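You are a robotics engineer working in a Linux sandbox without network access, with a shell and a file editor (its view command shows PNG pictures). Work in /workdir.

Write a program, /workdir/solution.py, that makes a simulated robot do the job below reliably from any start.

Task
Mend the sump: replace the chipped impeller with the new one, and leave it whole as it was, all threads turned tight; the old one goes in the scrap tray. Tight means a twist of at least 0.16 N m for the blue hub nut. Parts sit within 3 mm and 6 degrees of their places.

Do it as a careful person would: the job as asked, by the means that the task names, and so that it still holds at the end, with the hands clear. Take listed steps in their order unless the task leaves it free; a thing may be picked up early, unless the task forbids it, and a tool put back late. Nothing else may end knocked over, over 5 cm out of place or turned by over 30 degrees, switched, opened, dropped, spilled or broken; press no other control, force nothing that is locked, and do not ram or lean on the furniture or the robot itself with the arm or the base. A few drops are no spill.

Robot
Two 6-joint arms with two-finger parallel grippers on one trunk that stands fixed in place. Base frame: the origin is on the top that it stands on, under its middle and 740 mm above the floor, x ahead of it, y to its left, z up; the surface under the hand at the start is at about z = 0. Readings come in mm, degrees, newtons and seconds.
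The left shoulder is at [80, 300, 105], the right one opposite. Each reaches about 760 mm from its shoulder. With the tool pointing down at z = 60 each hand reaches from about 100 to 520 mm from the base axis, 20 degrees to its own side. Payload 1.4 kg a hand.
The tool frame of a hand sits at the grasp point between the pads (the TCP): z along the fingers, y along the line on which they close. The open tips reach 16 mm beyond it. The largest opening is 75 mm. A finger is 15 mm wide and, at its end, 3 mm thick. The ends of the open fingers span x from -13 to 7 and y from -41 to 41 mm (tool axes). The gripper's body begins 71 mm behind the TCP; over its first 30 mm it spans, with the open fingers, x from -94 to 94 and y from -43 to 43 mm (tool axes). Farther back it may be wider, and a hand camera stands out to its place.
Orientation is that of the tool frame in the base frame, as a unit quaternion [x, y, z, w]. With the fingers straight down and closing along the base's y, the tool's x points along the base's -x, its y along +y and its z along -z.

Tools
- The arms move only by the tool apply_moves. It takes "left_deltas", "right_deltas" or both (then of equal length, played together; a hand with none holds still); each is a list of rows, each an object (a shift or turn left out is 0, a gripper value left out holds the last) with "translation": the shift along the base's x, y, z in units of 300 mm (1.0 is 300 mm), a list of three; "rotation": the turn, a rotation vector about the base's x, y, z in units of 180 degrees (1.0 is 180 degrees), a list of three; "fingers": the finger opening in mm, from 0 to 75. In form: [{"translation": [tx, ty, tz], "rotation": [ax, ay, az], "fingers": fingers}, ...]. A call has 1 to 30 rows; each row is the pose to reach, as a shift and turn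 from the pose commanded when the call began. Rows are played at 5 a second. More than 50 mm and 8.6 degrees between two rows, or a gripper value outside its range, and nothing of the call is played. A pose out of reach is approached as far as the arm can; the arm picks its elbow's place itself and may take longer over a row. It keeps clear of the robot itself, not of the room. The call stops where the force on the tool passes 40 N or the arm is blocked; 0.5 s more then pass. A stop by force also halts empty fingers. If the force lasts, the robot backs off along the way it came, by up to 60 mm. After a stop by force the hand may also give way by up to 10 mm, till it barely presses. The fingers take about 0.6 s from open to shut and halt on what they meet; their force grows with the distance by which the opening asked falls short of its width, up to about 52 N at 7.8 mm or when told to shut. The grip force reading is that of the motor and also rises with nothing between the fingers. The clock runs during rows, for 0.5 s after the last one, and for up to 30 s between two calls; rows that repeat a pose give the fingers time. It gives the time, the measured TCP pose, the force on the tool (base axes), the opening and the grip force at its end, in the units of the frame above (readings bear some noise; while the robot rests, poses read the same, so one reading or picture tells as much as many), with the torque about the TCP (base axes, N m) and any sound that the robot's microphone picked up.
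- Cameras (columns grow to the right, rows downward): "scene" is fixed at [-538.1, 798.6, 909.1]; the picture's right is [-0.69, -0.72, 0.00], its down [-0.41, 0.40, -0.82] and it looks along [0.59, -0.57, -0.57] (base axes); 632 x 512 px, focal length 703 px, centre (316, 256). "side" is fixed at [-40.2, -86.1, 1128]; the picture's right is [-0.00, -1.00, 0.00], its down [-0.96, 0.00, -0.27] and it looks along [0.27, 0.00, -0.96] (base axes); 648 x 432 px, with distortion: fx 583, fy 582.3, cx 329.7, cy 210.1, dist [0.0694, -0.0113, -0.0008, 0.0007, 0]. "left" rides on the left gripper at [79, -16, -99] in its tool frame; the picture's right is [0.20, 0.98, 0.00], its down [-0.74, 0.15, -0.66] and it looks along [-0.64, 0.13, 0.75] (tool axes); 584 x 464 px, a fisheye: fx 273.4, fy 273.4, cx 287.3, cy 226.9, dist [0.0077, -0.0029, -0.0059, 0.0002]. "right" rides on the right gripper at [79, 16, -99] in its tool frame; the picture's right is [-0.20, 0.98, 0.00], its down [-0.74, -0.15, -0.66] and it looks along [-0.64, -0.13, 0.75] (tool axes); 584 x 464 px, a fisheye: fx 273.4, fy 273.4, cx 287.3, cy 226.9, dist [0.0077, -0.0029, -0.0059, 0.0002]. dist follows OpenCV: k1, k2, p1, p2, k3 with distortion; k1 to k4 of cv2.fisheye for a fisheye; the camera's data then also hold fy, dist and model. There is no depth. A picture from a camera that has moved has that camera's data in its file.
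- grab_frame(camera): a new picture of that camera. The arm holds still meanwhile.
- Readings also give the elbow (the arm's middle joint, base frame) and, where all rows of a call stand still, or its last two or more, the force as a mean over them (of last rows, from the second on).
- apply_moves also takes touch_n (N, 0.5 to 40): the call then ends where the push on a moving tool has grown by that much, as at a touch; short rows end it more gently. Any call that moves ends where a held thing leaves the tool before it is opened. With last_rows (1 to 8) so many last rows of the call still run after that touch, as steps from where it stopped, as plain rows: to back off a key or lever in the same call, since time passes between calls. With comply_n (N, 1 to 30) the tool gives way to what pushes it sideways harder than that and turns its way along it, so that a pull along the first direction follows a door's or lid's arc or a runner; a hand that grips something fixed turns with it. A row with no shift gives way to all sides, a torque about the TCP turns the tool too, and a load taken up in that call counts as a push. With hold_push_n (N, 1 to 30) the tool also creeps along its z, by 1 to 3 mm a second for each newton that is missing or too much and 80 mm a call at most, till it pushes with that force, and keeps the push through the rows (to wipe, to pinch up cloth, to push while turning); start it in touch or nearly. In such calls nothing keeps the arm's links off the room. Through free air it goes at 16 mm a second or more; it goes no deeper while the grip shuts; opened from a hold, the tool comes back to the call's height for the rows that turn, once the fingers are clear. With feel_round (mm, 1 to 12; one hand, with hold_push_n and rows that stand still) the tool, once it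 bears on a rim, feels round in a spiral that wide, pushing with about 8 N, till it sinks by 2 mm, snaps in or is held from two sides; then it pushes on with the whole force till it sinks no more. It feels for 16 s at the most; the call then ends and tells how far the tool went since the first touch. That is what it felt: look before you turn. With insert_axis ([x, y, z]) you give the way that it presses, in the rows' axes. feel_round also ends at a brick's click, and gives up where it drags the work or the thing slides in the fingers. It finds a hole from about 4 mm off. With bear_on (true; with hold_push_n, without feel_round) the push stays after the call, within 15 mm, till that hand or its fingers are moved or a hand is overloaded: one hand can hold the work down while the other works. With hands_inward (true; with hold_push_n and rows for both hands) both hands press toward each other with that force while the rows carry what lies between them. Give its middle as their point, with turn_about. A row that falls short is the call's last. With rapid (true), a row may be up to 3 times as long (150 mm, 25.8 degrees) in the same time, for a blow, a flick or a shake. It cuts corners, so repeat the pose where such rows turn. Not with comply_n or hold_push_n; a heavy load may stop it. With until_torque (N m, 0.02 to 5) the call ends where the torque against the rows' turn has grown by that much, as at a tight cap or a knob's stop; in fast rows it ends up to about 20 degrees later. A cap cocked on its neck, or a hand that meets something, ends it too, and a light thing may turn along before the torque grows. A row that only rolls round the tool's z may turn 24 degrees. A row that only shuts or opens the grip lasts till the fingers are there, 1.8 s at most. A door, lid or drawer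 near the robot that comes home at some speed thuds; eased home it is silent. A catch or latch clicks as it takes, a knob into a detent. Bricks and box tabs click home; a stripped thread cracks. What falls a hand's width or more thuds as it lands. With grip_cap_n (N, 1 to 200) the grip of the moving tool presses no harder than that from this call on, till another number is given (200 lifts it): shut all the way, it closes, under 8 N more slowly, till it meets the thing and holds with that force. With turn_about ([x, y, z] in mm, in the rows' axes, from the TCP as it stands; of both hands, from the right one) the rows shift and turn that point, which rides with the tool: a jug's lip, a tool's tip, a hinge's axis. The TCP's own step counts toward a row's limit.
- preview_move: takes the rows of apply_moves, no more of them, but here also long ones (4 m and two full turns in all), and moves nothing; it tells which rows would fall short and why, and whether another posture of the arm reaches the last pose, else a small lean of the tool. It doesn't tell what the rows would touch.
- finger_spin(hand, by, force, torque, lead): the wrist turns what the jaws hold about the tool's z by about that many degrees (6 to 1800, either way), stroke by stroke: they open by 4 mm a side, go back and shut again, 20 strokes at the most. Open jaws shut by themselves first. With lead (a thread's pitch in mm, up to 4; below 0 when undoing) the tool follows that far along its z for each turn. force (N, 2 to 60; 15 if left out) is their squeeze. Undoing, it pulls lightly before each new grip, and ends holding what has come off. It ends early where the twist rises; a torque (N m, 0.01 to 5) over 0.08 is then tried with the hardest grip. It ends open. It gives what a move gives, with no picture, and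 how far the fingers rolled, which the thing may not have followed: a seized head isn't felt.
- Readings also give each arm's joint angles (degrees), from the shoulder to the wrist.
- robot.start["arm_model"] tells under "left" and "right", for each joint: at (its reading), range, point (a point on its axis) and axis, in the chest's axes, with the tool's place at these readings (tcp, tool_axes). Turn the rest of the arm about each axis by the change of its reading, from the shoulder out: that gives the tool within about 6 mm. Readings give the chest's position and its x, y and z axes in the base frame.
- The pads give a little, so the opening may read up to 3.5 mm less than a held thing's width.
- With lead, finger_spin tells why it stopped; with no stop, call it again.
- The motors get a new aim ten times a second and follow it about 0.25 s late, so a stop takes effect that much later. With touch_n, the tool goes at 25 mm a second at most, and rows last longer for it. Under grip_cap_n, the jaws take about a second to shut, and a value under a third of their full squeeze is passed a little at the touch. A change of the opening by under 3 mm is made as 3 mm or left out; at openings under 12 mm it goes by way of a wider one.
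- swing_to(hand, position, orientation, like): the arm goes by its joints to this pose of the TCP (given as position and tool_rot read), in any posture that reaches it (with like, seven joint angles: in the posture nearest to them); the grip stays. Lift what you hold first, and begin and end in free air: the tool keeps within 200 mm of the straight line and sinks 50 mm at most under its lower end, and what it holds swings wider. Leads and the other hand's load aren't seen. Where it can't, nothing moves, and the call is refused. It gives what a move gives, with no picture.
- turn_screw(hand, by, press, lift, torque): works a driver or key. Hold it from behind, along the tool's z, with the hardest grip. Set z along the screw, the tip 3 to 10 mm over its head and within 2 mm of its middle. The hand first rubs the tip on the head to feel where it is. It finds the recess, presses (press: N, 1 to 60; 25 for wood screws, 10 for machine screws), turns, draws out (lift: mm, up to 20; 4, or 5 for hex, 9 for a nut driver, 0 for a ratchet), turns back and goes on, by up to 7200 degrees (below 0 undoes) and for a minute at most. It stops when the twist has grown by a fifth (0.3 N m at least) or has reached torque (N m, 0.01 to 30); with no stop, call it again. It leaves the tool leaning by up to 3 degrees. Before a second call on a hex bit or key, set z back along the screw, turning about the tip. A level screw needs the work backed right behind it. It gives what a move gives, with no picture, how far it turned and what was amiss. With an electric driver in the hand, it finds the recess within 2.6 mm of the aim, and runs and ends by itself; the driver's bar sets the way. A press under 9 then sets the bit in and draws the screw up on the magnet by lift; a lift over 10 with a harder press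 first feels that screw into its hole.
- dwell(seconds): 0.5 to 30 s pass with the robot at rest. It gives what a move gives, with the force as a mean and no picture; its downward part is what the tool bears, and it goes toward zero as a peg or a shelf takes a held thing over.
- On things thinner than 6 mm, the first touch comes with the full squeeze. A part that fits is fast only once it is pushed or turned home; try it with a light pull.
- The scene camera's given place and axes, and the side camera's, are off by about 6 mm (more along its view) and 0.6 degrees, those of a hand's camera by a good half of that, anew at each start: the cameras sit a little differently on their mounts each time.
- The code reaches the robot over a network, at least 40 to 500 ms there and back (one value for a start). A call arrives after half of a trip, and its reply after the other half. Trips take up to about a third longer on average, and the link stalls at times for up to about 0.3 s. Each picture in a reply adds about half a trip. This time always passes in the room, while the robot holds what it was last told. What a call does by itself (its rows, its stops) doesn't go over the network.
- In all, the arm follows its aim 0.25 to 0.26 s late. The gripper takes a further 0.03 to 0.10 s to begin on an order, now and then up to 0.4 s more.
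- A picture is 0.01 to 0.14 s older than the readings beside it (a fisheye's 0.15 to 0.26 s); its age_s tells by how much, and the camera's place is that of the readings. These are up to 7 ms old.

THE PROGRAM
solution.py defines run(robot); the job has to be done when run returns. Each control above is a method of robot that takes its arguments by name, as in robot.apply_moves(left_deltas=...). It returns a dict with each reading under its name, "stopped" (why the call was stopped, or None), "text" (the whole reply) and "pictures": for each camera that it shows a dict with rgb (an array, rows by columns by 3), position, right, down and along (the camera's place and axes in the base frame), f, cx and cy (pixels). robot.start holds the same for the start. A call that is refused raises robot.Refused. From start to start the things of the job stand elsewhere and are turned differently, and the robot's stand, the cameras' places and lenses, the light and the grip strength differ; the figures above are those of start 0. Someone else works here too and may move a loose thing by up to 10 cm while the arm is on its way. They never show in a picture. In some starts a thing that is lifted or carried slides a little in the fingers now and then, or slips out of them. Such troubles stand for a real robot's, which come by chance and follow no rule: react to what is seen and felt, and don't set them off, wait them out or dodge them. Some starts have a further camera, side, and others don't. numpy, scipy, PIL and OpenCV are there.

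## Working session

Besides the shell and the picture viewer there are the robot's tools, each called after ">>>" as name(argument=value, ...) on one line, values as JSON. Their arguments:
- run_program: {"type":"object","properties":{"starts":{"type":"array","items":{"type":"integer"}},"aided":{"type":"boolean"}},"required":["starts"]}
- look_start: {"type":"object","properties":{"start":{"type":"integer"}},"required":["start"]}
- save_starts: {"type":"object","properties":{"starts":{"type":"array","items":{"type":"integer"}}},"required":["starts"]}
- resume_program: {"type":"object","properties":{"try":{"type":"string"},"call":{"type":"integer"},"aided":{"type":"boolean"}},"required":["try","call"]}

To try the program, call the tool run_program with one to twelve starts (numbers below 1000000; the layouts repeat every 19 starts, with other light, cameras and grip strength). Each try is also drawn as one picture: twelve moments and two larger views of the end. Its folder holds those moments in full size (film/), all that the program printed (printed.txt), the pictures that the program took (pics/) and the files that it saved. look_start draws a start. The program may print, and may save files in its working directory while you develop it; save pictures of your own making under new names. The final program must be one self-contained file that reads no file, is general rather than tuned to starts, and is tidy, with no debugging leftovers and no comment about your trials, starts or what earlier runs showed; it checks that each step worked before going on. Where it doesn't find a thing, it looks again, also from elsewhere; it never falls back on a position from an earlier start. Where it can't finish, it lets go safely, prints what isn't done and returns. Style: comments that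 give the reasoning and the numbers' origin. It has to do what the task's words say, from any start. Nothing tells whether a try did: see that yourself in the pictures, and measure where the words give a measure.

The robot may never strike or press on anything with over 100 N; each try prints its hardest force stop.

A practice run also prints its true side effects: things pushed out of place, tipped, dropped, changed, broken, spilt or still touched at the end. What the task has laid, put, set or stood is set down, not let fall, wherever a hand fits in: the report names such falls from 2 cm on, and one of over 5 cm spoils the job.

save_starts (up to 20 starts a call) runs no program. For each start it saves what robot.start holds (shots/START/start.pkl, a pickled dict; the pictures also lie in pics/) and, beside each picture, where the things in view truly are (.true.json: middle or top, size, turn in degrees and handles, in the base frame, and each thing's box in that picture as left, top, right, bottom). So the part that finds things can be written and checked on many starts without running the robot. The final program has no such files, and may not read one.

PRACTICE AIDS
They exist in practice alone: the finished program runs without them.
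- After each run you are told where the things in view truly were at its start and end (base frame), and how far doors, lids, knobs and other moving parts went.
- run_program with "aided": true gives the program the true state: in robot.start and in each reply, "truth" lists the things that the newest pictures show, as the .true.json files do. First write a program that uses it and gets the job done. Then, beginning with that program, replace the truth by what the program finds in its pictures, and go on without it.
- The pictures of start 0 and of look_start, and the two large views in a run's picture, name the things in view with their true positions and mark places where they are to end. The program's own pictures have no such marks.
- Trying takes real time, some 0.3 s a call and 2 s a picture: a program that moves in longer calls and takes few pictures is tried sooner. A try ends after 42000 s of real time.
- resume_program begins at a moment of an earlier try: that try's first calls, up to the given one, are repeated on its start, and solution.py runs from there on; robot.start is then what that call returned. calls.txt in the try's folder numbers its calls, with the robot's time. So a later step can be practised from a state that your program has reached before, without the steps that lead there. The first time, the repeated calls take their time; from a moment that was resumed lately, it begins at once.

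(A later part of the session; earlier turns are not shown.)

```bash
cd /workdir/src; cat p1_geometry.py p2_vision.py
```

```text
"""Mend the sump: swap the chipped impeller for the new one and close the sump again.

The nut, the spray arm and the filter screen come off in turn and are set down on bare table, the
impellers are swapped, and the three parts go back.

The arms' readings are some millimetres and degrees off, while the parts fit within a millimetre.
The sump, though, is bolted down square to the robot and its shape is known, so it serves as the
calibration target: every picture that shows it tells where that hand truly is. Hence all places
are given in the sump's frame: the base's axes, with the origin on the table under the sump's post.
Lengths are in mm, angles in degrees, forces in N, and poses are 4 x 4 matrices.
"""
import contextlib
import functools
import heapq
import itertools
from collections import namedtuple

import cv2
import numpy as np
from scipy.ndimage import minimum_filter1d
from scipy.spatial.transform import Rotation


class GiveUp(Exception):
    """The job cannot be finished; the text says why."""


class Mishap(Exception):
    """A step went wrong in a way that another try may mend."""


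# ---------------------------------------------------------------------------------------------
# Geometry
# ---------------------------------------------------------------------------------------------

def spin(x=0.0, y=0.0, z=0.0):
    """The rotation matrix of a rotation vector."""
    return cv2.Rodrigues(np.radians([x, y, z]))[0]


def frame(place=(0, 0, 0), axes=np.eye(3)):
    pose = np.eye(4)
    pose[:3, :3], pose[:3, 3] = axes, place
    return pose


def inverse(pose):
    return frame(-pose[:3, 3] @ pose[:3, :3], pose[:3, :3].T)


def placed(pose, points):
    return points @ pose[:3, :3].T + pose[:3, 3]


def raised(pose, height):
    return frame((0, 0, height)) @ pose


def step(old, new):
    """The shift and the rotation vector, as six numbers, that lead from one pose to another."""
    turn = Rotation.from_matrix(new[:3, :3] @ old[:3, :3].T).as_rotvec()
    return np.r_[new[:3, 3] - old[:3, 3], np.degrees(turn)]


def stepped(pose, by, pivot=None):
    """The pose after such a step; it turns about the pivot, else about its own origin."""
    pivot = pose[:3, 3] if pivot is None else pivot
    turn = spin(*by[3:])
    return frame(pivot + by[:3] - turn @ pivot, turn) @ pose


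def wrapped(angle):
    return (angle + 180) % 360 - 180


def yaw_of(pose):
    """The turn about the vertical, read off the y axis, which a hand's tilt leaves level."""
    return np.degrees(np.arctan2(-pose[0, 1], pose[1, 1]))


def slant_of(pose):
    """How far a part's axis is from upright."""
    return np.degrees(np.arccos(np.clip(pose[2, 2], -1, 1)))


def upright(place, yaw=0.0):
    return frame(place, spin(z=yaw))


def turned(pose, angle):
    """The pose after a turn about its own z axis."""
    return pose @ upright((0, 0, 0), angle)


def pointing(place, yaw, tilt=0.0):
    """A tool pose with the fingers down, tilted about their closing line away from the camera."""
    return frame(place, spin(z=yaw) @ spin(y=180 - tilt))


def heading(angles):
    """Level unit vectors."""
    angles = np.radians(angles)
    return np.stack([np.cos(angles), np.sin(angles), 0 * angles], -1)


def bearing_of(vector):
    return np.degrees(np.arctan2(vector[1], vector[0]))


def lattice(*ranges):
    return np.stack(np.meshgrid(*ranges, indexing='ij'), -1).reshape(-1, len(ranges))


class Chain:
    """The kinematics of one arm in the base frame, from the model that the robot gives."""

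    MOVING = [0, 1, 3, 4, 5, 6]  # the third of the seven joints is a dummy

    def __init__(self, start, name):
        model = start['arm_model'][name]
        chest = frame(start['chest position'], np.array(start['chest axes']).T)
        self.home = np.array(model['at'])[self.MOVING]
        self.limits = np.array(model['range'])[self.MOVING]
        self.points = placed(chest, np.array(model['point'])[self.MOVING])
        self.axes = np.array(model['axis'])[self.MOVING] @ chest[:3, :3].T
        self.axes /= np.linalg.norm(self.axes, axis=1, keepdims=True)
        u, _, v = np.linalg.svd(np.array(model['tool_axes']).T)
        self.tool = chest @ frame(model['tcp'], u @ v)

    def forward(self, joints):
        """The tool's pose, and its step for each degree of each joint."""
        turn, shift, axes, points = np.eye(3), np.zeros(3), [], []
        for axis, point, angle in zip(self.axes, self.points, joints - self.home):
            axes.append(turn @ axis)
            points.append(turn @ point + shift)
            turn = turn @ spin(*(axis * angle))
            shift = points[-1] - turn @ point
        pose = frame(shift, turn) @ self.tool
        sweep = np.radians(np.cross(axes, pose[:3, 3] - np.array(points)))
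        return pose, np.hstack([sweep, axes]).T

    def backward(self, pose):
        """The joint angles for a pose with the elbow up, or None if there are none."""
        bearing = bearing_of(pose[:3, 3] - self.points[0])
        joints = self.home.copy()
        joints[0] = bearing * self.axes[0, 2]
        joints[5] = wrapped(yaw_of(pose) - bearing) * np.sign(self.axes[5, 2])
        scale = np.repeat([1, 4], 3)  # a degree counts as much as 4 mm
        for _ in range(25):
            here, slope = self.forward(joints)
            error, slope = step(here, pose) * scale, slope * scale[:, None]
            if np.abs(error).max() < 0.02:
                return joints
            change = np.linalg.solve(slope.T @ slope + 0.01 * np.eye(6), slope.T @ error)
            joints = joints + change * min(1, 25 / np.abs(change).max())
        return None


# ---------------------------------------------------------------------------------------------
# Seeing: known shapes are laid over the edges in a hand camera's picture
# ---------------------------------------------------------------------------------------------
# A shape is a function that takes the eye's place in the thing's own frame and gives its layers,
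# from the top down. A layer is (edges, solids). Each row of edges holds a point, its tangent, its
# outward direction and the mix of red, green and blue that rises outward across it. Solids are
# convex clouds of points, which hide the layers under them.

DARK = np.array([1, 1, 1]) / 3  # the tones of things, by what sets them off from their ground
BRIGHT = -DARK
BLUE = np.array([1, 0, -1])
BROWN = -BLUE
WHITE = np.array([0, 0, -1])  # white and light grey differ most from wood in their blue
SLATE = np.array([1, 0, 0])  # dark grey differs most from wood in its red
RED = np.array([0, 1, 0])  # and red in its green
NO_EDGES = np.zeros((0, 12))


def line(start, end, outward, tone, count):
    start, end = np.array(start, float), np.array(end, float)
    points = start + (end - start) * (np.arange(count)[:, None] + 0.5) / count
    rest = np.r_[(end - start) / np.linalg.norm(end - start), outward, tone]
    return np.hstack([points, np.tile(rest, (count, 1))])


def arc(radius, z, tone, count, centre=(0, 0), first=0, last=360):
    angles = first + (last - first) * (np.arange(count) + 0.5) / count
    return np.hstack([heading(angles) * radius + [*centre, z], heading(angles + 90),
                      heading(angles), np.tile(tone, (count, 1))])


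def drum(radius, low, high, tone, count, eye, centre=(0, 0)):
    """The outline of an upright cylinder: the far half of its top, the near half of its foot."""
    near = bearing_of(eye[:2] - centre)
    half = np.degrees(np.arccos(radius / max(np.hypot(*(eye[:2] - centre)), radius)))
    edges = [arc(radius, high, tone, count // 2, centre, near + half, near + 360 - half),
             arc(radius, low, tone, count // 2, centre, near - half, near + half)]
    for side in heading(np.array([near - half, near + half])):
        edges.append(line(side * radius + [*centre, low], side * radius + [*centre, high],
                          side, tone, 1 + int(count * (high - low) / (9 * radius))))
    return np.vstack(edges)


def tube(radius, z, thickness, side, count, eye):
    """The outer (side 1) or inner (side -1) outline of a dark, level O-ring."""
    edges = arc(radius, z, DARK, count)
    outward = np.cross(edges[:, 3:6], eye - edges[:, :3])
    edges[:, 6:9] = side * outward / np.linalg.norm(outward, axis=1, keepdims=True)
    edges[:, :3] += thickness / 2 * edges[:, 6:9]
    return edges


def rings(*sizes, centre=(0, 0)):
    """A round solid from (radius, height) pairs."""
    return np.vstack([heading(np.arange(0, 360, 15)) * r + [*centre, z] for r, z in sizes])


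def sample(image, pixels):
    pixels = np.float32(pixels)
    return cv2.remap(image, pixels[..., 0], pixels[..., 1], cv2.INTER_LINEAR,
                     borderMode=cv2.BORDER_REPLICATE)


class View:
    """A picture from a hand's fisheye camera. Points are given in the camera's own frame."""

    def __init__(self, picture):
        self.image = cv2.GaussianBlur(np.float32(picture['rgb']), (0, 0), 0.7)
        self.focal = np.array([picture['f'], picture.get('fy', picture['f'])])
        self.middle = np.array([picture['cx'], picture['cy']])
        self.bend = np.r_[picture['dist'][3::-1], 1]
        # The lens's image circle ends a little beyond the picture's sides; outside it is black.
        rows, columns = np.indices(self.image.shape[:2])
        outside = np.hypot(columns - self.middle[0], rows - self.middle[1]) > 0.49 * columns.shape[1]
        self.blind = np.uint8(outside)
        self.blind[:4] = self.blind[-4:] = 1

    def compare_with(self, wood):
        """Gives each pixel's warmth, tint and light, as logarithms, against the table's wood.

        The cameras' colour casts differ, so colours mean something only beside the wood's. Its
        own warmth drifts by 0.1 with the light's sheen, so that is taken from the wood nearby.
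        """
        red, green, blue = np.moveaxis(np.log((self.image + 4) / np.float32(wood)), -1, 0)
        warmth, tint, light = (cv2.GaussianBlur(shade, (0, 0), 1) for shade in (
            red - blue, green - (red + blue) / 2, (red + green + blue) / 3))
        plain = (self.mask == 0) & (np.abs(tint) < 0.08) & (light > -0.7)
        drift = 0
        for _ in range(3):
            wooden = np.float32(plain & (warmth - drift > -0.07) & (warmth - drift < 0.2))
            total, share = (cv2.blur(cv2.blur(layer, (99, 99)), (99, 99))
                            for layer in (wooden * warmth, wooden))
            drift = total / (share + 0.01)
        self.shades = np.dstack([warmth - drift, tint, light])

    def pixels(self, points):
        off_axis = np.hypot(points[..., 0], points[..., 1]) + 1e-9
        angle = np.arctan2(off_axis, points[..., 2])
        reach = angle * np.polyval(self.bend, np.minimum(angle ** 2, 2)) / off_axis
        return points[..., :2] * reach[..., None] * self.focal + self.middle

    def covered(self, mask, solids, pose):
        """The mask with these solids drawn in, and a seam of 3 pixels for blur and error."""
        mask = mask.copy()
        for solid in solids:
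            hull = cv2.convexHull(np.int32(np.round(self.pixels(placed(pose, solid)))))
            cv2.fillConvexPoly(mask, hull, 1)
            cv2.polylines(mask, [hull], True, 1, 6)
        return mask

    def outline(self, shape, pose, mask):
        """The edges of a shape that are in sight: their points, pixels, normals and tones."""
        shown = []
        for edges, solids in shape(inverse(pose)[:3, 3]):
            if len(edges):
                pixels = self.pixels(placed(pose, edges[:, :3]))
                shown.append(edges[sample(mask, pixels[None])[0] == 0])
            mask = self.covered(mask, solids, pose)
        edges = np.vstack(shown)
        points = placed(pose, edges[:, :3])
        pixels = self.pixels(points)
        along, outward = (self.pixels(points + 0.2 * edges[:, k:k + 3] @ pose[:3, :3].T) - pixels
                          for k in (3, 6))
        normals = along[:, ::-1] * [1, -1]
        normals *= (np.sign((normals * outward).sum(1)) / (np.hypot(*along.T) + 1e-9))[:, None]
        return points, pixels, normals, edges[:, 9:]

    def edge_offsets(self, pixels, normals, tones, window):
        """How far along its normal each edge truly lies, and its contrast over one pixel."""
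        offsets = np.arange(-window - 1, window + 1.1, 0.5)
        track = pixels[:, None] + offsets[:, None] * normals[:, None]
        aside = normals[:, None, ::-1] * [1, -1]
        colours = sum(sample(self.image, track + k * aside) for k in (-1, 0, 1)) / 3
        profile = (colours * tones[:, None]).sum(2)
        rise = profile[:, 2:] - profile[:, :-2]
        before, peak, after = rise[:, :-2], rise[:, 1:-1], rise[:, 2:]
        contrast = peak / (colours[:, 2:-2].mean(2) + 8) * ((peak > before) & (peak >= after))
        # Among clear edges the nearest one wins, not the strongest.
        merit = np.minimum(contrast, 0.2) * np.exp(-0.5 * (offsets[2:-2] / window) ** 2)
        best = np.arange(len(merit)), merit.argmax(1)
        curve = np.minimum((before - 2 * peak + after)[best], -1e-6)
        return offsets[2:-2][best[1]] + 0.25 * (before - after)[best] / curve, contrast[best]


class Match:
    """Finds a thing's pose in a view. The eye (camera pose) and the thing share any one frame."""

    def __init__(self, view, eye, shape, pose, mask):
        self.view, self.eye, self.shape, self.pose, self.mask = view, eye, shape, pose, mask
        self.share, self.count, self.weight = 0.0, 0, np.zeros((6, 6))

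    @property
    def good(self):
        return self.share > 0.65 and self.count >= 20

    def outline(self):
        points, *rest = self.view.outline(self.shape, inverse(self.eye) @ self.pose, self.mask)
        return placed(self.eye, points), *rest

    def seek(self, steps, pivot, span):
        """Takes that one of the steps after which the edges, span pixels wide, show best."""
        points, _, normals, tones = self.outline()
        if len(points) < 8:
            return self
        thinned = slice(None, None, 1 + len(points) // 150)
        points, normals, tones = points[thinned], normals[thinned], tones[thinned]
        steps = np.pad(steps, ((0, 0), (0, 6 - steps.shape[1])))[:, None]
        tried = points + steps[..., :3] + np.cross(np.radians(steps[..., 3:]), points - pivot)
        pixels = self.view.pixels(placed(inverse(self.eye), tried))
        inner, outer = (sample(self.view.image, pixels + k * span * normals) for k in (-1, 1))
        contrast = ((outer - inner) * tones).sum(2) / ((outer + inner).mean(2) / 2 + 8)
        merit = (np.clip(contrast, -0.3, 0.5) * (sample(self.mask, pixels) == 0)).sum(1)
        self.pose = stepped(self.pose, steps[merit.argmax(), 0], pivot)
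        return self

    def fit(self, spread, pivot, windows=(5, 3, 2, 2)):
        """Pulls the outline onto the edges, within ever narrower windows of pixels.

        spread tells how far each of a step's six numbers may be off beforehand. Afterwards count
        edge points, that share of those in sight, lie within a pixel of an edge, and weight is
        the inverse covariance that the picture alone gives for a step about the pivot.
        """
        first, total, prior = self.pose, np.zeros(6), np.diag(1.0 / np.square(spread))
        for window in windows:
            points, pixels, normals, tones = self.outline()
            if len(points) < 8:
                self.share, self.count = 0.0, 0
                break
            offsets, contrast = self.view.edge_offsets(pixels, normals, tones, window)
            clear = contrast > 0.035
            nudged = self.view.pixels(placed(inverse(self.eye), points + 0.1 * np.eye(3)[:, None]))
            slope = ((nudged - pixels) * normals).sum(2).T / 0.1
            slope = np.hstack([slope, np.radians(np.cross(points - pivot - total[:3], slope))])
            change = np.zeros(6)
            for tolerance in np.array([0.6, 0.35, 0.25, 0.25]) * window:
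                # An edge is good to a quarter of a pixel, but neighbours err alike: all the
                # points together count as no more than 40.
                trust = clear / (1 + ((offsets - slope @ change) / tolerance) ** 2) ** 2
                trust *= min(1, 40 / max(clear.sum(), 1)) / 0.25 ** 2
                self.weight = slope.T @ (slope * trust[:, None])
                change = np.linalg.solve(self.weight + prior,
                                         slope.T @ (trust * offsets) - prior @ total)
            total += change
            self.pose = stepped(first, total, pivot)
            agrees = clear & (np.abs(offsets - slope @ change) < 1)
            self.share, self.count = agrees.mean(), agrees.sum()
        return self
```

```bash
cd /workdir/src; cat p3_shapes.py p4_bench.py
```

```text
# ---------------------------------------------------------------------------------------------
# The things of the job and the hand, as measured in close pictures
# ---------------------------------------------------------------------------------------------

def nut_shape(eye):
    return [(drum(17.1, 0, 16.1, BLUE, 48, eye), [rings((17, 0), (17, 17), (14, 20))])]


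BLADE = [(24, 15.3), (61, 18.5), (142, 10.1)]  # along the spray arm, and its half width there
BLADE_Z = 1.7, 12.7
NOZZLES = np.array([[40.5, 5], [66.5, -6], [92.6, 5]])


def spray_arm_shape(eye):
    edges, solids = [], []
    for end in (-1, 1):
        for (x0, y0), (x1, y1) in zip(BLADE, BLADE[1:]):
            for side in (-1, 1):
                z = BLADE_Z[0] if side * eye[1] > y0 else BLADE_Z[1]
                edges.append(line((end * x0, side * y0, z), (end * x1, side * y1, z),
                                  (0, side, 0), SLATE, (x1 - x0) // 6))
            solids.append(np.array([[end * x, side * y, z] for x, y in ((x0 - 6, y0), (x1 + 8, y1))
                                    for side in (-1, 1) for z in BLADE_Z], float))
        edges.append(line((end * 150, -5, BLADE_Z[1]), (end * 150, 5, BLADE_Z[1]),
                          (end, 0, 0), SLATE, 4))
        # The nozzles' bores show against any ground, but only from near and from above.
        edges += [arc(1.15, 16.3, DARK, 8, nozzle) for nozzle in end * NOZZLES
                  if eye[2] < 200 and np.hypot(*(eye[:2] - nozzle)) < 0.6 * eye[2]]
    far = bearing_of(eye) + 180  # the far wall of the hub's hole lies in shade
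    hole = arc(11.7, 18.8, DARK, 10, first=far - 70, last=far + 70)
    return [(hole, [rings((21, 0), (21, 20))]), (np.vstack(edges), solids)]


def screen_shape(eye):
    return [(arc(11.6, 21.5, DARK, 16), [rings((19, 3), (19, 22))]),
            (arc(82, 2.8, WHITE, 90), [rings((82, 0), (82, 2.8))])]


def impeller_shape(tone):
    def shape(eye):
        return [(arc(7.9, 20, tone, 16), [rings((8, 2), (8, 21))]),
                (drum(24.1, 0, 0.8, tone, 48, eye), [rings((24, 0), (24, 10))])]
    return shape


def tray_shape(eye):
    edges = []
    for out, reach, half in ((1, 0, 0), 60, 38), ((0, 1, 0), 50, 48):
        for out in np.array(out), -np.array(out):
            # Of a wall that is seen from outside the foot shows, of the others the top.
            middle = (reach - 1.5) * out if eye @ out > reach else reach * out + (0, 0, 23.5)
            along = half * np.cross(out, (0, 0, 1))
            edges.append(line(middle - along, middle + along, out, RED, 16))
    return [(np.vstack(edges), [lattice([-60, 60], [-50, 50], [0, 25])])]


class Part:
    """A loose part. Its frame lies in the middle of its underside."""

    def __init__(self, name, shape, colour, seat, hub, grip_height, radius, core=(0, 0)):
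        self.name, self.shape, self.colour, self.seat = name, shape, colour, seat
        self.hub = hub  # its width between the pads
        self.grip_height = grip_height  # of the pads' middle over its underside
        # Its footprint is all within the radius of a core with these half sides.
        self.radius, self.core = radius, np.array(core)
        self.round, self.reach = not any(core), radius + max(core)
        self.solids = [solid for _, solids in shape(np.array([0, 1, 300])) for solid in solids]
        self.spine = lattice(np.linspace(-core[0], core[0], 1 + core[0] // 6), [0], [0])
        rim = rings((radius, 0), (radius * 2 / 3, 0), (radius / 3, 0))
        self.underside = np.vstack([point + rim[::1 if self.round else 6] for point in self.spine])
        self.pose = seat  # where it was last seen
        self.state = 'seated'  # or 'held', 'loose', 'scrapped', 'lost'

    @property
    def aboard(self):
        """Whether it lies on or in the sump, in its seat or not."""
        return self.state in ('seated', 'loose') and on_sump(self.pose)

    def distance(self, points, pose):
        """How far points are from its footprint when it has this pose."""
        beyond = np.maximum(np.abs(placed(inverse(pose), points)[..., :2]) - self.core, 0)
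        return np.linalg.norm(beyond, axis=-1) - self.radius

    def grip(self, tilt):
        """Its pose in the frame of a tool that holds it by the hub, with this tilt."""
        return frame(PADS) @ inverse(pointing((0, 0, self.grip_height), 0, tilt))

    def layers_at(self, pose, eye):
        """Its layers in the frame in which it has this pose."""
        layers = []
        for edges, solids in self.shape(placed(inverse(pose), eye)):
            edges = edges.copy()
            edges[:, :9] = (edges[:, :9].reshape(-1, 3) @ pose[:3, :3].T).reshape(-1, 9)
            edges[:, :3] += pose[:3, 3]
            layers.append((edges, [placed(pose, solid) for solid in solids]))
        return layers


RIM_RADIUS, RIM_TOP = 88.6, 77  # the tub's black rim
POST_RADIUS, POST_TOP = 11, 115  # the post that carries the screen and the spray arm
STUD_RADIUS, STUD_TOP = 6, 127  # the nut's stud on top of it
SHAFT, SHAFT_TOP = (0, -46), 59  # the impeller's shaft


def on_sump(pose):
    return pose[2, 3] > 30 and np.hypot(*pose[:2, 3]) < RIM_RADIUS


def post_solids(foot):
    return [rings((POST_RADIUS, min(foot, POST_TOP)), (POST_RADIUS, POST_TOP)),
            rings((STUD_RADIUS, POST_TOP), (STUD_RADIUS, STUD_TOP))]


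def sump_layers(eye, closed):
    """The bolted-down sump: its post, the rim with the screen in it or not, the blue plate."""
    rim = [tube(85.8, 74, 5.7, 1, 90, eye),
           arc(82, 74.8, BRIGHT, 90) if closed else tube(85.8, 74, 5.7, -1, 90, eye)]
    plate = []
    for out, along in zip(heading(np.arange(0, 360, 90)), heading(np.arange(90, 450, 90))):
        middle = 100 * out + (0, 0, 0.7 if eye @ out > 100 else 3.5)
        plate.append(line(middle - 96 * along, middle + 96 * along, out, BLUE, 30))
        plate.append(drum(4.3, 3.5, 7.2, BRIGHT, 8, eye, 87.4 * (out + along)[:2]))
    return [(NO_EDGES, post_solids(72 if closed else 45)),
            (np.vstack(rim), [rings((90, 76), (89, 58), (75, 20))]), (np.vstack(plate), [])]


PADS = np.array([0, 0, 9.0])  # the middle of the stretch of the pads that meets a hub


def finger_edges(opening):
    """Straight stretches of the fingers' outline: back, outer side (two) and tip."""
    stretches = [((-45.3, 2.0, -30), (-9.8, -0.2, 9), (0, -1, 0), 14),
                 ((6.4, 7.6, -12), (6.4, 3.5, 11), (0, 1, 0), 8),
                 ((6.3, 24.2, -52), (6.7, 13.1, -26), (0, 1, 0), 8),
                 ((6.3, 0.7, 14.6), (7.0, 2.3, 13.9), (1, 0, 1), 2)]
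    pad = np.array([0, opening / 2, 0])
    return np.vstack([line((start + pad) * side, (end + pad) * side, outward * side, DARK, count)
                      for side in np.array([[1, 1, 1], [1, -1, 1]])
                      for start, end, outward, count in stretches])


def hand_solids(opening):
    """The fingers, each in three pieces, and the part of the gripper's body that is in sight."""
    slices = [(14.5, -8, 3), (-12, -29, 8), (-26, -42, 13), (-52, -62, 25), (-71, -62, 25)]
    solids = [np.array([[x, side * (opening / 2 + y), z] for z, back, thick in pair
                        for x, y in ((back, 0), (back, 3), (6.5, thick), (6.5, 0))])
              for side in (-1, 1) for pair in zip(slices, slices[1:])]
    return solids + [lattice([-94, -40, 12], np.linspace(-50, 50, 5), [-62, -140])]


def hand_points(opening):
    """Points all over the fingers, the face of the gripper's body and the camera."""
    share = np.linspace(0, 1, 5)[:, None, None]
    fingers = [(share * piece[:4] + (1 - share) * piece[4:]).reshape(-1, 3)
               for piece in hand_solids(opening)[:-1]]
    middles = [(points + np.roll(points, 1, 0)) / 2 for points in fingers]
    return np.vstack(fingers + middles + [lattice(np.linspace(-94, 100, 12), [-43, 0, 43], [-71])])


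def camera_mount(name):
    """Where a hand's camera is meant to sit, in the tool's frame (from the robot's data)."""
    side = 1 if name == 'left' else -1
    u, _, v = np.linalg.svd([[0.203 * side, -0.7385, -0.643],
                             [0.979, 0.1535 * side, 0.133 * side],
                             [0, -0.6567, 0.754]])
    return frame((79.1, -16.2 * side, -99), u @ v)


# ---------------------------------------------------------------------------------------------
# The bench: where things are, and where there is room
# ---------------------------------------------------------------------------------------------

CELL = 3
MAP_X, MAP_Y = np.arange(-420, 391, CELL), np.arange(-600, 601, CELL)
MAP = lattice(MAP_X, MAP_Y, [0.0]).reshape(len(MAP_X), len(MAP_Y), 3)
CLUTTER_TOP = 45  # the other jobs' things that lie about are lower than this


def cells(points):
    """The map's rows and columns under these points."""
    return tuple(np.clip(np.int32(np.round((points[..., k] - axis[0]) / CELL)), 0, len(axis) - 1)
                 for k, axis in enumerate((MAP_X, MAP_Y)))


def spread_out(view, mask, height):
    """The pixels that show the map's cells at some height, and which cells are in good sight."""
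    points = MAP + (0, 0, height)
    pixels = view.pixels(placed(inverse(view.eye), points))
    rays = view.eye[:3, 3] - points
    steep = rays[..., 2] > 0.4 * np.linalg.norm(rays, axis=-1)
    return pixels, steep & (sample(mask, pixels) == 0)


def wood_in(views):
    """The table's colour: the median of all that lies about the sump, which is mostly bare."""
    about = (np.abs(MAP - (-60, 0, 0)) < (170, 280, 1)).all(-1) & (np.abs(MAP).max(-1) > 120)
    spreads = [(view.image, *spread_out(view, view.mask, 0)) for view in views]
    return np.median(np.vstack([sample(image, pixels)[seen & about]
                                for image, pixels, seen in spreads]), 0) + 4


def colour_map(view, mask, height):
    """For each colour the map's cells that show it; under 'any' all that are in sight."""
    pixels, seen = spread_out(view, mask, height)
    warmth, tint, light = np.moveaxis(sample(view.shades, pixels), -1, 0)
    # White has a warmth of -0.22, the greys -0.4, the nut's blue -2 and brown +0.45.
    grey = seen & (warmth < -0.11) & (warmth > -1.1) & (np.abs(tint) < 0.15)
    return {'any': seen,
            'wood': seen & (warmth > -0.11) & (warmth < 0.2) & (np.abs(tint) < 0.1) & (light > -0.8),
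            'white': grey & (light > -0.9),
            'slate': grey & (light < -0.3),
            'blue': seen & (warmth < -1.3),
            'brown': seen & (warmth > 0.25) & (tint > -0.2) & (light < -0.3),
            'red': seen & (warmth > 0.3) & (tint < -0.35)}


def likely_poses(part, maps, allowed):
    """The three poses in which the part's footprint has most of its colour, and wood around."""
    coloured, wooden, seen = (np.float32(np.sum([colours[key] for colours in maps], 0))
                              for key in (part.colour, 'wood', 'any'))
    layers = coloured / np.maximum(seen, 1), np.minimum(wooden, 1), np.minimum(seen, 1)
    reach = int((part.reach + 24) / CELL)
    span = np.arange(-reach, reach + 1) * CELL
    patch = lattice(span, span, [0]).reshape(len(span), len(span), 3)
    yaws = [0] if part.round else np.arange(0, 180, 5)

    def share(layer, zone):
        return cv2.filter2D(layer, -1, np.float32(zone / zone.sum()), borderType=0)

    merits = []
    for yaw in yaws:
        distance = part.distance(patch, upright((0, 0, 0), yaw))
        inside, border = distance < -2, (distance > 6) & (distance < 20)
        # What is out of sight counts half.
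        merits.append(share(layers[0] + (1 - layers[2]) / 2, inside)
                      * share(layers[1] + (1 - layers[2]) / 2, border) * allowed)
    merit, turned = np.max(merits, 0), np.argmax(merits, 0)
    for _ in range(3):
        peak = np.unravel_index(merit.argmax(), merit.shape)
        if merit[peak] > 0.3:
            yield upright(MAP[peak], yaws[turned[peak]])
        merit[np.linalg.norm(MAP - MAP[peak], axis=-1) < 30] = 0


class Bench:
    """The robot's newest readings, and all that is known of the things before it."""

    def __init__(self, robot):
        self.robot, self.reply = robot, robot.start
        # At these grip heights the fingertips, 5.5 mm further down, stay 4 mm or more over the
        # spray arm under the nut, the screen's disc and an impeller's vanes.
        self.nut = Part('hub nut', nut_shape, 'blue', upright((0, 0, 115)), 33, 12, 17)
        self.arm = Part('spray arm', spray_arm_shape, 'slate', upright((0, 0, 94), -90),
                        41.3, 11, 18, core=(132, 0))
        self.screen = Part('filter screen', screen_shape, 'white', upright((0, 0, 72)), 37, 14, 82)
        on_shaft = upright((*SHAFT, 47))
        self.old = Part('chipped impeller', impeller_shape(BROWN), 'brown', on_shaft, 14.8, 17, 24)
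        self.new = Part('new impeller', impeller_shape(WHITE), 'white', on_shaft, 14.8, 17, 24)
        self.tray = Part('scrap tray', tray_shape, 'red', np.eye(4), 0, 0, 8, core=(52, 42))
        self.new.state = self.tray.state = 'lost'
        self.stack = [self.nut, self.arm, self.screen]
        self.parts = self.stack + [self.old, self.new, self.tray]
        self.bare = np.ones(MAP.shape[:2], bool)  # the cells with nothing unknown on them
        self.clutter = np.full(MAP.shape[:2], 1e3)  # the distance to the nearest other cell
        self.far_edge = np.full(len(MAP_Y), 1e3)

    def call(self, control, **arguments):
        self.reply = getattr(self.robot, control)(**arguments)
        return self.reply

    def heard(self, sound):
        return any(row.startswith('heard') and sound in row
                   for row in self.reply['text'].splitlines())

    def shape(self, eye):
        """The sump as it stands now. Parts that have play only hide things."""
        layers = [(NO_EDGES, solids) for part in self.stack[:2] if part.state == 'seated'
                  for _, solids in part.layers_at(part.pose, eye)]
        return layers + sump_layers(eye, closed=self.screen.state == 'seated')

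    def hidden(self, view, but=None):
        """The view's mask with the sump and the known parts drawn in, but for one of them."""
        solids = [solid for _, solids in sump_layers(view.eye[:3, 3], True) for solid in solids]
        solids += [placed(part.pose, solid) for part in self.parts for solid in part.solids
                   if part is not but and part.state in ('seated', 'loose')]
        return view.covered(view.mask, solids, inverse(view.eye))

    def inspect(self, part, view):
        """Fits a part that lies on or in the sump, near its last pose; None if it is not there."""
        if part is self.nut:
            above = []
        else:
            above = post_solids(part.pose[2, 3] + 20)
            above += [placed(other.pose, solid) for other in self.stack for solid in other.solids
                      if other.aboard and other.pose[2, 3] > part.pose[2, 3]]
        mask, pivot = view.covered(view.mask, above, inverse(view.eye)), part.pose[:3, 3]
        slant = 2 if part.reach > 50 else 0.3  # only a wide part shows its slant
        matches = []
        for turn in [0] if part.round else range(-90, 90, 6):  # the spray arm spins freely
            match = Match(view, view.eye, part.shape, turned(part.pose, turn), mask)
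            match.seek(lattice([0], [0], np.arange(-4, 13), [0], [0],
                               [0] if part.round else np.arange(-3, 3.1, 0.5)), pivot, 2)
            matches.append(match.fit([1, 1, 3, slant, slant, 0.01 if part.round else 3], pivot))
        best = max(matches, key=lambda match: match.count)
        return best.pose if best.share > 0.5 and best.count >= 15 else None

    def find(self, part, views, within=1e3):
        """Looks for a part on the table, that far around its last place; True if it is found."""
        masks = [self.hidden(view, part) for view in views]
        maps = [colour_map(view, mask, 8) for view, mask in zip(views, masks)]
        allowed = np.linalg.norm((MAP - part.pose[:3, 3])[..., :2], axis=-1) < within
        ways = np.arange(-15, 16, 3)
        turns = (0, 90) if part is self.tray else (0,)  # the tray is almost square
        spread = [5, 5, 2.5, 0.4, 0.4, 0.01 if part.round else 5]
        matches = []
        guesses = likely_poses(part, maps, allowed & (MAP[..., 0] < self.far_edge))
        for guess in itertools.chain([part.pose] * (part.state == 'loose'), guesses):
            for view, mask, colours in zip(views, masks, maps):
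                for turn in turns if colours['any'][cells(guess[:3, 3])] or len(views) == 1 else []:
                    match = Match(view, view.eye, part.shape, turned(guess, turn), mask)
                    match.seek(lattice(ways, ways), guess[:3, 3], 3)
                    matches.append(match.fit(spread, match.pose[:3, 3], (7, 5, 3, 2, 2)))
            if any(match.good for match in matches):
                best = max(matches, key=lambda match: match.count * match.share)
                # Looks tell a round part's turn not at all and the others' only by half turns.
                turn = wrapped(2 * (yaw_of(best.pose) - yaw_of(part.pose))) / 2
                yaw = yaw_of(part.pose) + (0 if part.round else turn)
                part.pose, part.state = upright(best.pose[:3, 3], yaw), 'loose'
                self.mark(part.distance(MAP, part.pose) < 12, True)  # it is no longer unknown
                return True
        return False

    def shows(self, part, view):
        """Whether a view has a part's colour where that part should lie."""
        colours = colour_map(view, view.mask, part.pose[2, 3] + 8)
        return colours[part.colour][part.distance(MAP, part.pose) < 0].mean() > 0.4

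    def chart(self, views):
        """Maps the bare table: whatever looked like wood from somewhere."""
        bare = np.uint8(np.any([colour_map(view, view.mask, 0)['wood'] for view in views], 0))
        bare = cv2.morphologyEx(cv2.medianBlur(bare, 3), cv2.MORPH_OPEN, np.ones((5, 5)))
        _, patches, sizes, _ = cv2.connectedComponentsWithStats(bare)
        bare = (bare > 0) & (sizes[patches, cv2.CC_STAT_AREA] > 2000)  # not flecks in a print
        # Behind the last bare cell of each row stands a leaflet or the wall.
        self.far_edge = minimum_filter1d(np.maximum((bare * MAP[..., 0]).max(0), 110), 21)
        self.bare = bare & (np.abs(MAP[..., 1]) < 550)  # what lies on it must be wholly on the map
        self.mark(np.abs(MAP).max(-1) < 112, True)  # the sump is reckoned with by its shape

    def mark(self, zone, bare):
        self.bare[zone] = bare
        self.clutter = CELL * cv2.distanceTransform(np.uint8(self.bare), cv2.DIST_L2, 5)

    def is_free(self, part, pose, view):
        """Whether a new view shows the part's place bare. What lies there is put on the map."""
        colours = colour_map(view, self.hidden(view), 0)
        taken = cv2.erode(np.uint8(colours['any'] & ~colours['wood']), np.ones((3, 3))) > 0
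        distance = part.distance(MAP, pose)
        if (taken & (distance < 0)).sum() < 4:
            return True
        self.mark(taken & (distance < 50), False)
        return False

    def room(self, points, without=()):
        """How far each point is from the things on the bench (but for the table itself)."""
        x, y, z = np.moveaxis(points, -1, 0)
        out = np.hypot(x, y)
        rows, columns = cells(points)
        # Each thing is given by the distance from its footprint and by its height.
        things = [(self.clutter[rows, columns], CLUTTER_TOP),
                  (np.maximum(np.abs(x), np.abs(y)) - 100, 7),  # the plate with its bolts
                  (out - RIM_RADIUS, 46), (np.abs(out - 85) - 4, RIM_TOP),  # the tub
                  (np.hypot(x, y + SHAFT[1]) - 21, 68),  # the debris cup
                  (out - POST_RADIUS, POST_TOP), (out - STUD_RADIUS, STUD_TOP)]
        things += [(part.distance(points, part.pose), part.pose[2, 3] + 22) for part in self.parts
                   if part.state in ('seated', 'loose') and part not in without]
        # The leaflet leans back by 20 degrees.
        leaflet = (self.far_edge[columns] - x) * 0.94 + z * 0.34
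        return np.min([np.maximum(aside, z - top) for aside, top in things] + [leaflet], 0)
```

```bash
cd /workdir/src; cat p5_hand.py
```

```text
# ---------------------------------------------------------------------------------------------
# A hand: its calibration and its moves
# ---------------------------------------------------------------------------------------------

GRIP = 45  # firm enough that a part does not pivot between the pads when it meets the post
GAP = 14  # by so much the fingers open wider than a hub
COLUMN_RADIUS = 65  # of the robot's mast and of the arms' feet
MOST_LAG = 1.4  # degrees that a command may lead a joint: thrice its friction, or about 7 N
JOINT_STIFFNESS = np.radians([80, 80, 80, 10, 10, 10])  # N m for each degree


class Hand:
    def __init__(self, bench, name):
        self.bench, self.name = bench, name
        self.side = 1 if name == 'left' else -1
        self.chain = Chain(bench.robot.start, name)
        self.offsets = np.zeros(6)  # the true joint angles less the readings
        self.origin = np.array([280.0, 0, 0])  # the sump in the base frame: ahead, till it is seen
        self.sightings = []
        self.aim = self.joints  # the joint angles last commanded
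        self.lag = np.zeros(6)  # by how much the soft joints trail the command in free air
        self.held, self.in_hand = None, None  # a part, and its pose in the tool's frame
        self.wood = None
        self.mount = camera_mount(name)
        self.find_mount(View(bench.robot.start['pictures'][name]))

    # Readings

    def reading(self, key):
        return np.array(self.bench.reply[f'{self.name}_{key}'], float)

    @property
    def joints(self):
        return self.reading('joint angles')[Chain.MOVING]

    @property
    def opening(self):
        return float(self.reading('grip_width'))

    @property
    def pose(self):
        return frame(-self.origin) @ self.chain.forward(self.joints + self.offsets)[0]

    @property
    def foot(self):
        return self.chain.points[0] * (1, 1, 0) - self.origin

    def polar(self, place):
        """The bearing and the distance of a place from the arm's foot."""
        return bearing_of(place - self.foot), np.hypot(*(place - self.foot)[:2])

    # Seeing

    def find_mount(self, view):
        """The camera sits some millimetres off its place; the fingers in its picture tell how."""
        edges, eye = finger_edges(self.opening), self.mount[:3, 3]
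        match = Match(view, self.mount, lambda _: [(edges, [])], np.eye(4), view.blind)
        match.seek(lattice(*[np.arange(-8, 8.1)] * 3), eye, 2.5)
        if match.fit([3, 3, 3, 0.25, 0.25, 0.25], eye, (4, 3, 2, 2)).share > 0.6:
            self.mount = inverse(match.pose) @ self.mount

    def look(self):
        """Takes a picture, and from it the pose of the held part and the hand's own."""
        self.bench.call('dwell', seconds=0.5)  # a picture is up to a quarter of a second old
        view = View(self.bench.robot.grab_frame(camera=self.name)['pictures'][self.name])
        view.mask = view.covered(view.blind, hand_solids(self.opening), inverse(self.mount))
        self.check_hold()
        if self.held:
            self.see_held(view)
            view.mask = view.covered(view.mask, self.held.solids,
                                     inverse(self.mount) @ self.in_hand)
        view.sighted = self.see_sump(view)
        view.eye = self.pose @ self.mount
        if self.wood is not None:
            view.compare_with(self.wood)
        return view

    def see_held(self, view):
        """The pads centre a part and square it; it may still sit or slide anywhere along them."""
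        part = self.held
        wide = part.reach > 50  # only a wide part shows its slant
        spread = [3, 0.5, 3, 0.3, 3 if wide else 0.7, 0.01 if part.round else 3]
        matches = []
        for pitch in (0, -4, 4, -8, 8, -12, 12, -16, 16) if wide else (0,):
            match = Match(view, self.mount, part.shape,
                          stepped(self.in_hand, np.r_[0, 0, 0, 0, pitch, 0], PADS), view.mask)
            match.seek(lattice(np.arange(-9, 9.1), [0], np.arange(-7, 9.1), [0], [-1.3, 0, 1.3],
                               [0] if part.round else [-2, -1, 0, 1, 2]), PADS, 2)
            matches.append(match.fit(spread, PADS))
        best = max(matches, key=lambda match: match.count * match.share)
        if best.share > 0.5:
            self.in_hand = best.pose

    def see_sump(self, view):
        self.calibrate()
        tool = self.pose
        match = Match(view, tool @ self.mount, self.bench.shape, np.eye(4), view.mask)
        if len(self.sightings) < 3:
            # Uncalibrated, the hand may be 6 degrees off, and the sump's place is open at first.
            rim = np.array([0, 0, RIM_TOP])
            for reach, pace in ([] if self.sightings else [(204, 6)]) + [(45, 3), (12, 2)]:
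                ways = np.arange(-reach, reach + 1, pace)
                match.seek(lattice(ways, ways, [-10, 0, 10] if pace < 6 else [0]), rim, 1 + pace / 2)
                if pace < 6:
                    match.seek(lattice([0], [0], [0], *[np.arange(-6, 6.1, 1.5)] * 3),
                               placed(match.pose, rim), 3)
            match.fit([15] * 3 + [3] * 3, tool[:3, 3], (10, 7, 5, 3, 2, 2))
        else:
            match.fit([3] * 3 + [0.5] * 3, tool[:3, 3], (7, 5, 3, 2, 2))
        if match.share < 0.55 or match.count < (25 if len(self.sightings) >= 3 else 80):
            return False
        doubt = np.linalg.inv(match.weight + np.diag([1e-3] * 3 + [1e-2] * 3))
        self.sightings.append((self.joints, inverse(match.pose) @ tool, doubt))
        self.calibrate()
        return True

    def calibrate(self):
        """Fits the joints' offsets and the sump's place to the sightings.

        Fixed offsets leave errors that grow with the change of posture, so a sighting counts
        for less the more its posture differs from the present one.
        """
        prior = np.diag(1 / np.square([1.5] * 6 + [300, 300, 3]))
        for _ in range(4 if self.sightings else 0):
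            normal, pull = prior.copy(), -prior @ np.r_[self.offsets, 0, 0, self.origin[2]]
            for joints, seen, doubt in self.sightings:
                pose, slope = self.chain.forward(joints + self.offsets)
                error = step(frame(-self.origin) @ pose, seen)
                slope = np.hstack([slope, -np.eye(6, 3)])
                apart = np.linalg.norm((joints - self.joints) * [1, 1, 1, 1, 1, 0.5])
                noise = np.repeat([0.15 + 0.03 * apart, 0.04 + 0.005 * apart], 3)
                weight = np.linalg.inv(doubt + np.diag(noise ** 2))
                normal += slope.T @ weight @ slope
                pull += slope.T @ weight @ error
            change = np.linalg.solve(normal, pull)
            self.offsets, self.origin = self.offsets + change[:6], self.origin + change[6:]

    # Reach

    def joints_for(self, pose, margin=3):
        """The readings at which the hand has a pose; None if a joint would be near its end."""
        joints = self.chain.backward(frame(self.origin) @ pose)
        if joints is None:
            return None
        joints = joints - self.offsets
        low, high = self.chain.limits.T
        return joints if np.all((joints > low + margin) & (joints < high - margin)) else None

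    def leaning(self, pose):
        """The pose, leaning outward as little as it must: the wrist cannot point down up high."""
        across = heading(self.polar(pose[:3, 3])[0] - 90)
        for lean in range(0, 40, 2):
            leaned = stepped(pose, np.r_[0, 0, 0, across * lean])
            if self.joints_for(leaned, 2) is not None:
                return leaned
        return None

    def from_robot(self, points):
        """How far points are from the mast and the arms' feet. The robot guards only its hands."""
        foot = self.chain.points[0, :2]
        columns = np.array([foot, (0, 0), foot * (1, -1)]) - self.origin[:2]
        return np.linalg.norm(points[:, None, :2] - columns, axis=-1).min(1) - COLUMN_RADIUS

    def allows(self, route, *poses):
        """Whether the robot finds a route, and then these poses, clear of its own body."""
        if route is None:
            return False
        poses = route[::-3][::-1] + [self.leaning(pose) for pose in poses]
        if any(pose is None for pose in poses):
            return False
        rows = self.rows([self.aim_at(pose) for pose in poses[-30:]])
        reply = self.bench.robot.preview_move(**{f'{self.name}_deltas': rows})
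        return 'fall short' not in reply['text']

    # Moving

    def rows(self, aims):
        start = self.chain.forward(self.aim)[0]
        steps = [step(start, self.chain.forward(aim)[0]) for aim in aims]
        return [{'translation': list(by[:3] / 300), 'rotation': list(by[3:] / 180)} for by in steps]

    def play(self, aims, pace=35, fingers=None, **options):
        """Commands the joints through these angles, by at most pace mm and 7.5 degrees a row."""
        fine = [self.aim]
        low, high = self.chain.limits.T
        for aim in np.clip(aims, low + 0.3, high - 0.3):
            by = step(*(self.chain.forward(joints)[0] for joints in (fine[-1], aim)))
            count = 1 + int(max(np.linalg.norm(by[:3]) / pace, np.linalg.norm(by[3:]) / 7.5))
            fine += list(np.linspace(fine[-1], aim, count + 1)[1:])
        for first in range(1, len(fine), 30):
            chunk = fine[first:first + 30]
            rows = self.rows(chunk)
            if fingers is not None:
                rows = [dict(row, fingers=fingers) for row in rows]
            reply = self.bench.call('apply_moves', **{f'{self.name}_deltas': rows}, **options)
            stopped, short = reply['stopped'], 'out of reach' in reply['text']
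            # After a stop or at the end of its reach the robot aims at where it is.
            self.aim = self.joints if stopped or short else chunk[-1]
            self.check_hold()
            if stopped and 'torque' in stopped and 'until_torque' in options:
                return False
            if stopped or short and np.abs(chunk[-1] - self.aim).max() > 2 * MOST_LAG:
                raise Mishap(f'the {self.name} hand was stopped')
        return True

    def aim_at(self, pose):
        joints = None if pose is None else self.joints_for(pose, 0.5)
        if joints is None:
            raise Mishap(f'a place is beyond the {self.name} hand')
        return joints

    def follow(self, poses, **options):
        return self.play([self.aim_at(pose) + self.lag for pose in poses], **options)

    def slide(self, goal, pace=15, **options):
        """Moves in a straight line."""
        start = self.pose
        by = step(start, goal)
        shares = np.linspace(0, 1, 2 + int(np.linalg.norm(by[:3]) / pace))[1:]
        self.follow([self.leaning(stepped(start, by * share)) for share in shares], **options)

    def settle(self, goal, tolerance):
        """Nudges the hand in free air till it is level with the goal within the tolerance."""
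        goal = self.leaning(goal)
        wanted = self.aim_at(goal)
        for _ in range(8):
            error = step(self.pose, goal)
            if np.hypot(*error[:2]) < tolerance and abs(error[2]) < 1.5:
                self.lag = np.clip(self.aim - self.joints, -MOST_LAG / 2, MOST_LAG / 2)
                return
            lead = self.aim - wanted + 0.7 * (wanted - self.joints)
            self.play([wanted + np.clip(lead, -MOST_LAG, MOST_LAG)])

    def route(self, start, goal, part=None, in_hand=None):
        """Poses that lead round the arm's foot from start to goal, over whatever is in the way."""
        (bearing, out), (end_bearing, end_out) = self.polar(start[:3, 3]), self.polar(goal[:3, 3])
        swing = end_bearing - bearing
        roll, end_roll = wrapped(yaw_of(start) - bearing), wrapped(yaw_of(goal) - end_bearing)
        turn = swing + end_roll - roll
        # What is left of the turn is the change of tilt, taken in the tool's own axes.
        tilting = Rotation.from_matrix((spin(z=turn) @ start[:3, :3]).T @ goal[:3, :3]).as_rotvec()
        length = np.hypot(np.radians(swing) * max(out, end_out), end_out - out)
        points = hand_points(self.opening)
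        carried = placed(in_hand, part.underside) if part else points[:1]
        points = np.vstack([points, carried])

        def at(share, height):
            place = self.foot + heading(bearing + swing * share) * (out + (end_out - out) * share)
            axes = spin(z=turn * share) @ start[:3, :3] @ spin(*np.degrees(tilting) * share)
            return self.leaning(frame((*place[:2], height), axes))

        def clear(pose):
            where = placed(pose, points)
            return where[:, 2].min() > CLUTTER_TOP and self.bench.room(where, [part]).min() > 8

        shares = np.linspace(0, 1, 2 + int(max(length / 22, abs(turn) / 7)))
        heights = []
        for share in shares:
            height = start[2, 3] + (goal[2, 3] - start[2, 3]) * share
            while (pose := at(share, height)) is not None and not clear(pose):
                height += 6
            if pose is None or self.from_robot(placed(pose, carried)).min() < 0:
                return None
            heights.append(height)
        # The arm cuts corners, so it climbs two steps early and sinks two steps late.
        return [at(share, max(heights[max(k - 2, 0):k + 3])) for k, share in enumerate(shares)]

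    def travel(self, goal, fingers=None):
        poses = self.route(self.pose, goal, self.held, self.in_hand)
        if poses is None:
            raise Mishap(f'the {self.name} hand finds no clear way')
        self.lag = np.zeros(6)  # it is mostly friction, and so holds only nearby
        self.follow(poses + [self.leaning(goal)], fingers=fingers)

    def press(self, start, force):
        """Pushes up or down on what is held fast, from the command start at which it rested.

        The joints are springs. Each is wound up by its share of the force, so that the wrist
        puts no bending on the part, as a command that is merely shifted would.
        """
        lever = np.degrees(self.chain.forward(self.joints)[1][2]) / 1000
        self.play([start + force * lever / JOINT_STIFFNESS], pace=6)

    def relax(self):
        """Takes the command back to where the hand is, so that it stays put when it lets go."""
        self.play([self.joints + self.lag])

    def lower(self, goal):
        """Sinks to about the goal till something stops it, and tells how far above it that was.

        Friction drowns a light touch in the force reading; the hand's falling behind shows it.
        """
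        for depth in (5, 9, 13):
            self.slide(raised(goal, -depth), pace=8)
            height = step(goal, self.pose)[2]
            if height + depth > 3.5:
                break
        return height

    def feel_in(self, goal):
        """Rubs the held part on what it stands on, in a spiral, till it drops over it.

        The command lies 7 mm deeper, for a push of about 3 N. Friction keeps the part up to 3 mm
        inside the commanded circle.
        """
        start = self.pose
        middle = frame((*goal[:2, 3], start[2, 3] - 7), goal[:3, :3])
        spiral = np.linspace(1, 6, 140)[:, None] * heading(45 * np.arange(140))
        for asides in np.split(spiral, 10):
            self.follow([self.leaning(frame(aside) @ middle) for aside in asides])
            if step(start, self.pose)[2] < -3:
                return True
        return False

    def comes_up(self):
        """Pulls upward with some 4 N, and tells whether the held part follows."""
        self.relax()
        start, rest = self.pose, self.aim
        self.follow([self.leaning(raised(start, 11))])
        if step(start, self.pose)[2] > 5:
            return True
        self.play([rest])
        return False

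    # Gripping

    def set_fingers(self, opening, force=GRIP):
        self.play([self.aim] * 2, fingers=opening, grip_cap_n=force)

    def take(self, part, force=GRIP):
        self.set_fingers(0, force)
        if abs(self.opening - part.hub) > 2.5:
            self.set_fingers(part.hub + GAP)
            raise Mishap(f'the fingers missed the {part.name}')
        in_hand = inverse(self.pose) @ part.pose
        in_hand[1, 3] -= placed(in_hand, np.array([0, 0, part.grip_height]))[1]  # the pads centre it
        self.held, self.in_hand, part.state = part, in_hand, 'held'

    def let_go(self, state):
        part, pose = self.held, self.held_pose
        part.pose, part.state, self.held = upright(pose[:3, 3], yaw_of(pose)), state, None
        self.set_fingers(part.hub + GAP)

    def check_hold(self):
        """Fingers that have lost their part run shut."""
        part = self.held
        if part and (self.opening < 0.7 * part.hub or 'left the tool' in self.bench.reply['text']):
            part.pose, part.state, self.held = self.held_pose, 'lost', None
            raise Mishap(f'the {part.name} slipped out of the {self.name} hand')

    def carrying(self, pose):
        """The tool's pose at which the held part has this pose."""
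        return pose @ inverse(self.in_hand)

    @property
    def held_pose(self):
        return self.pose @ self.in_hand
```

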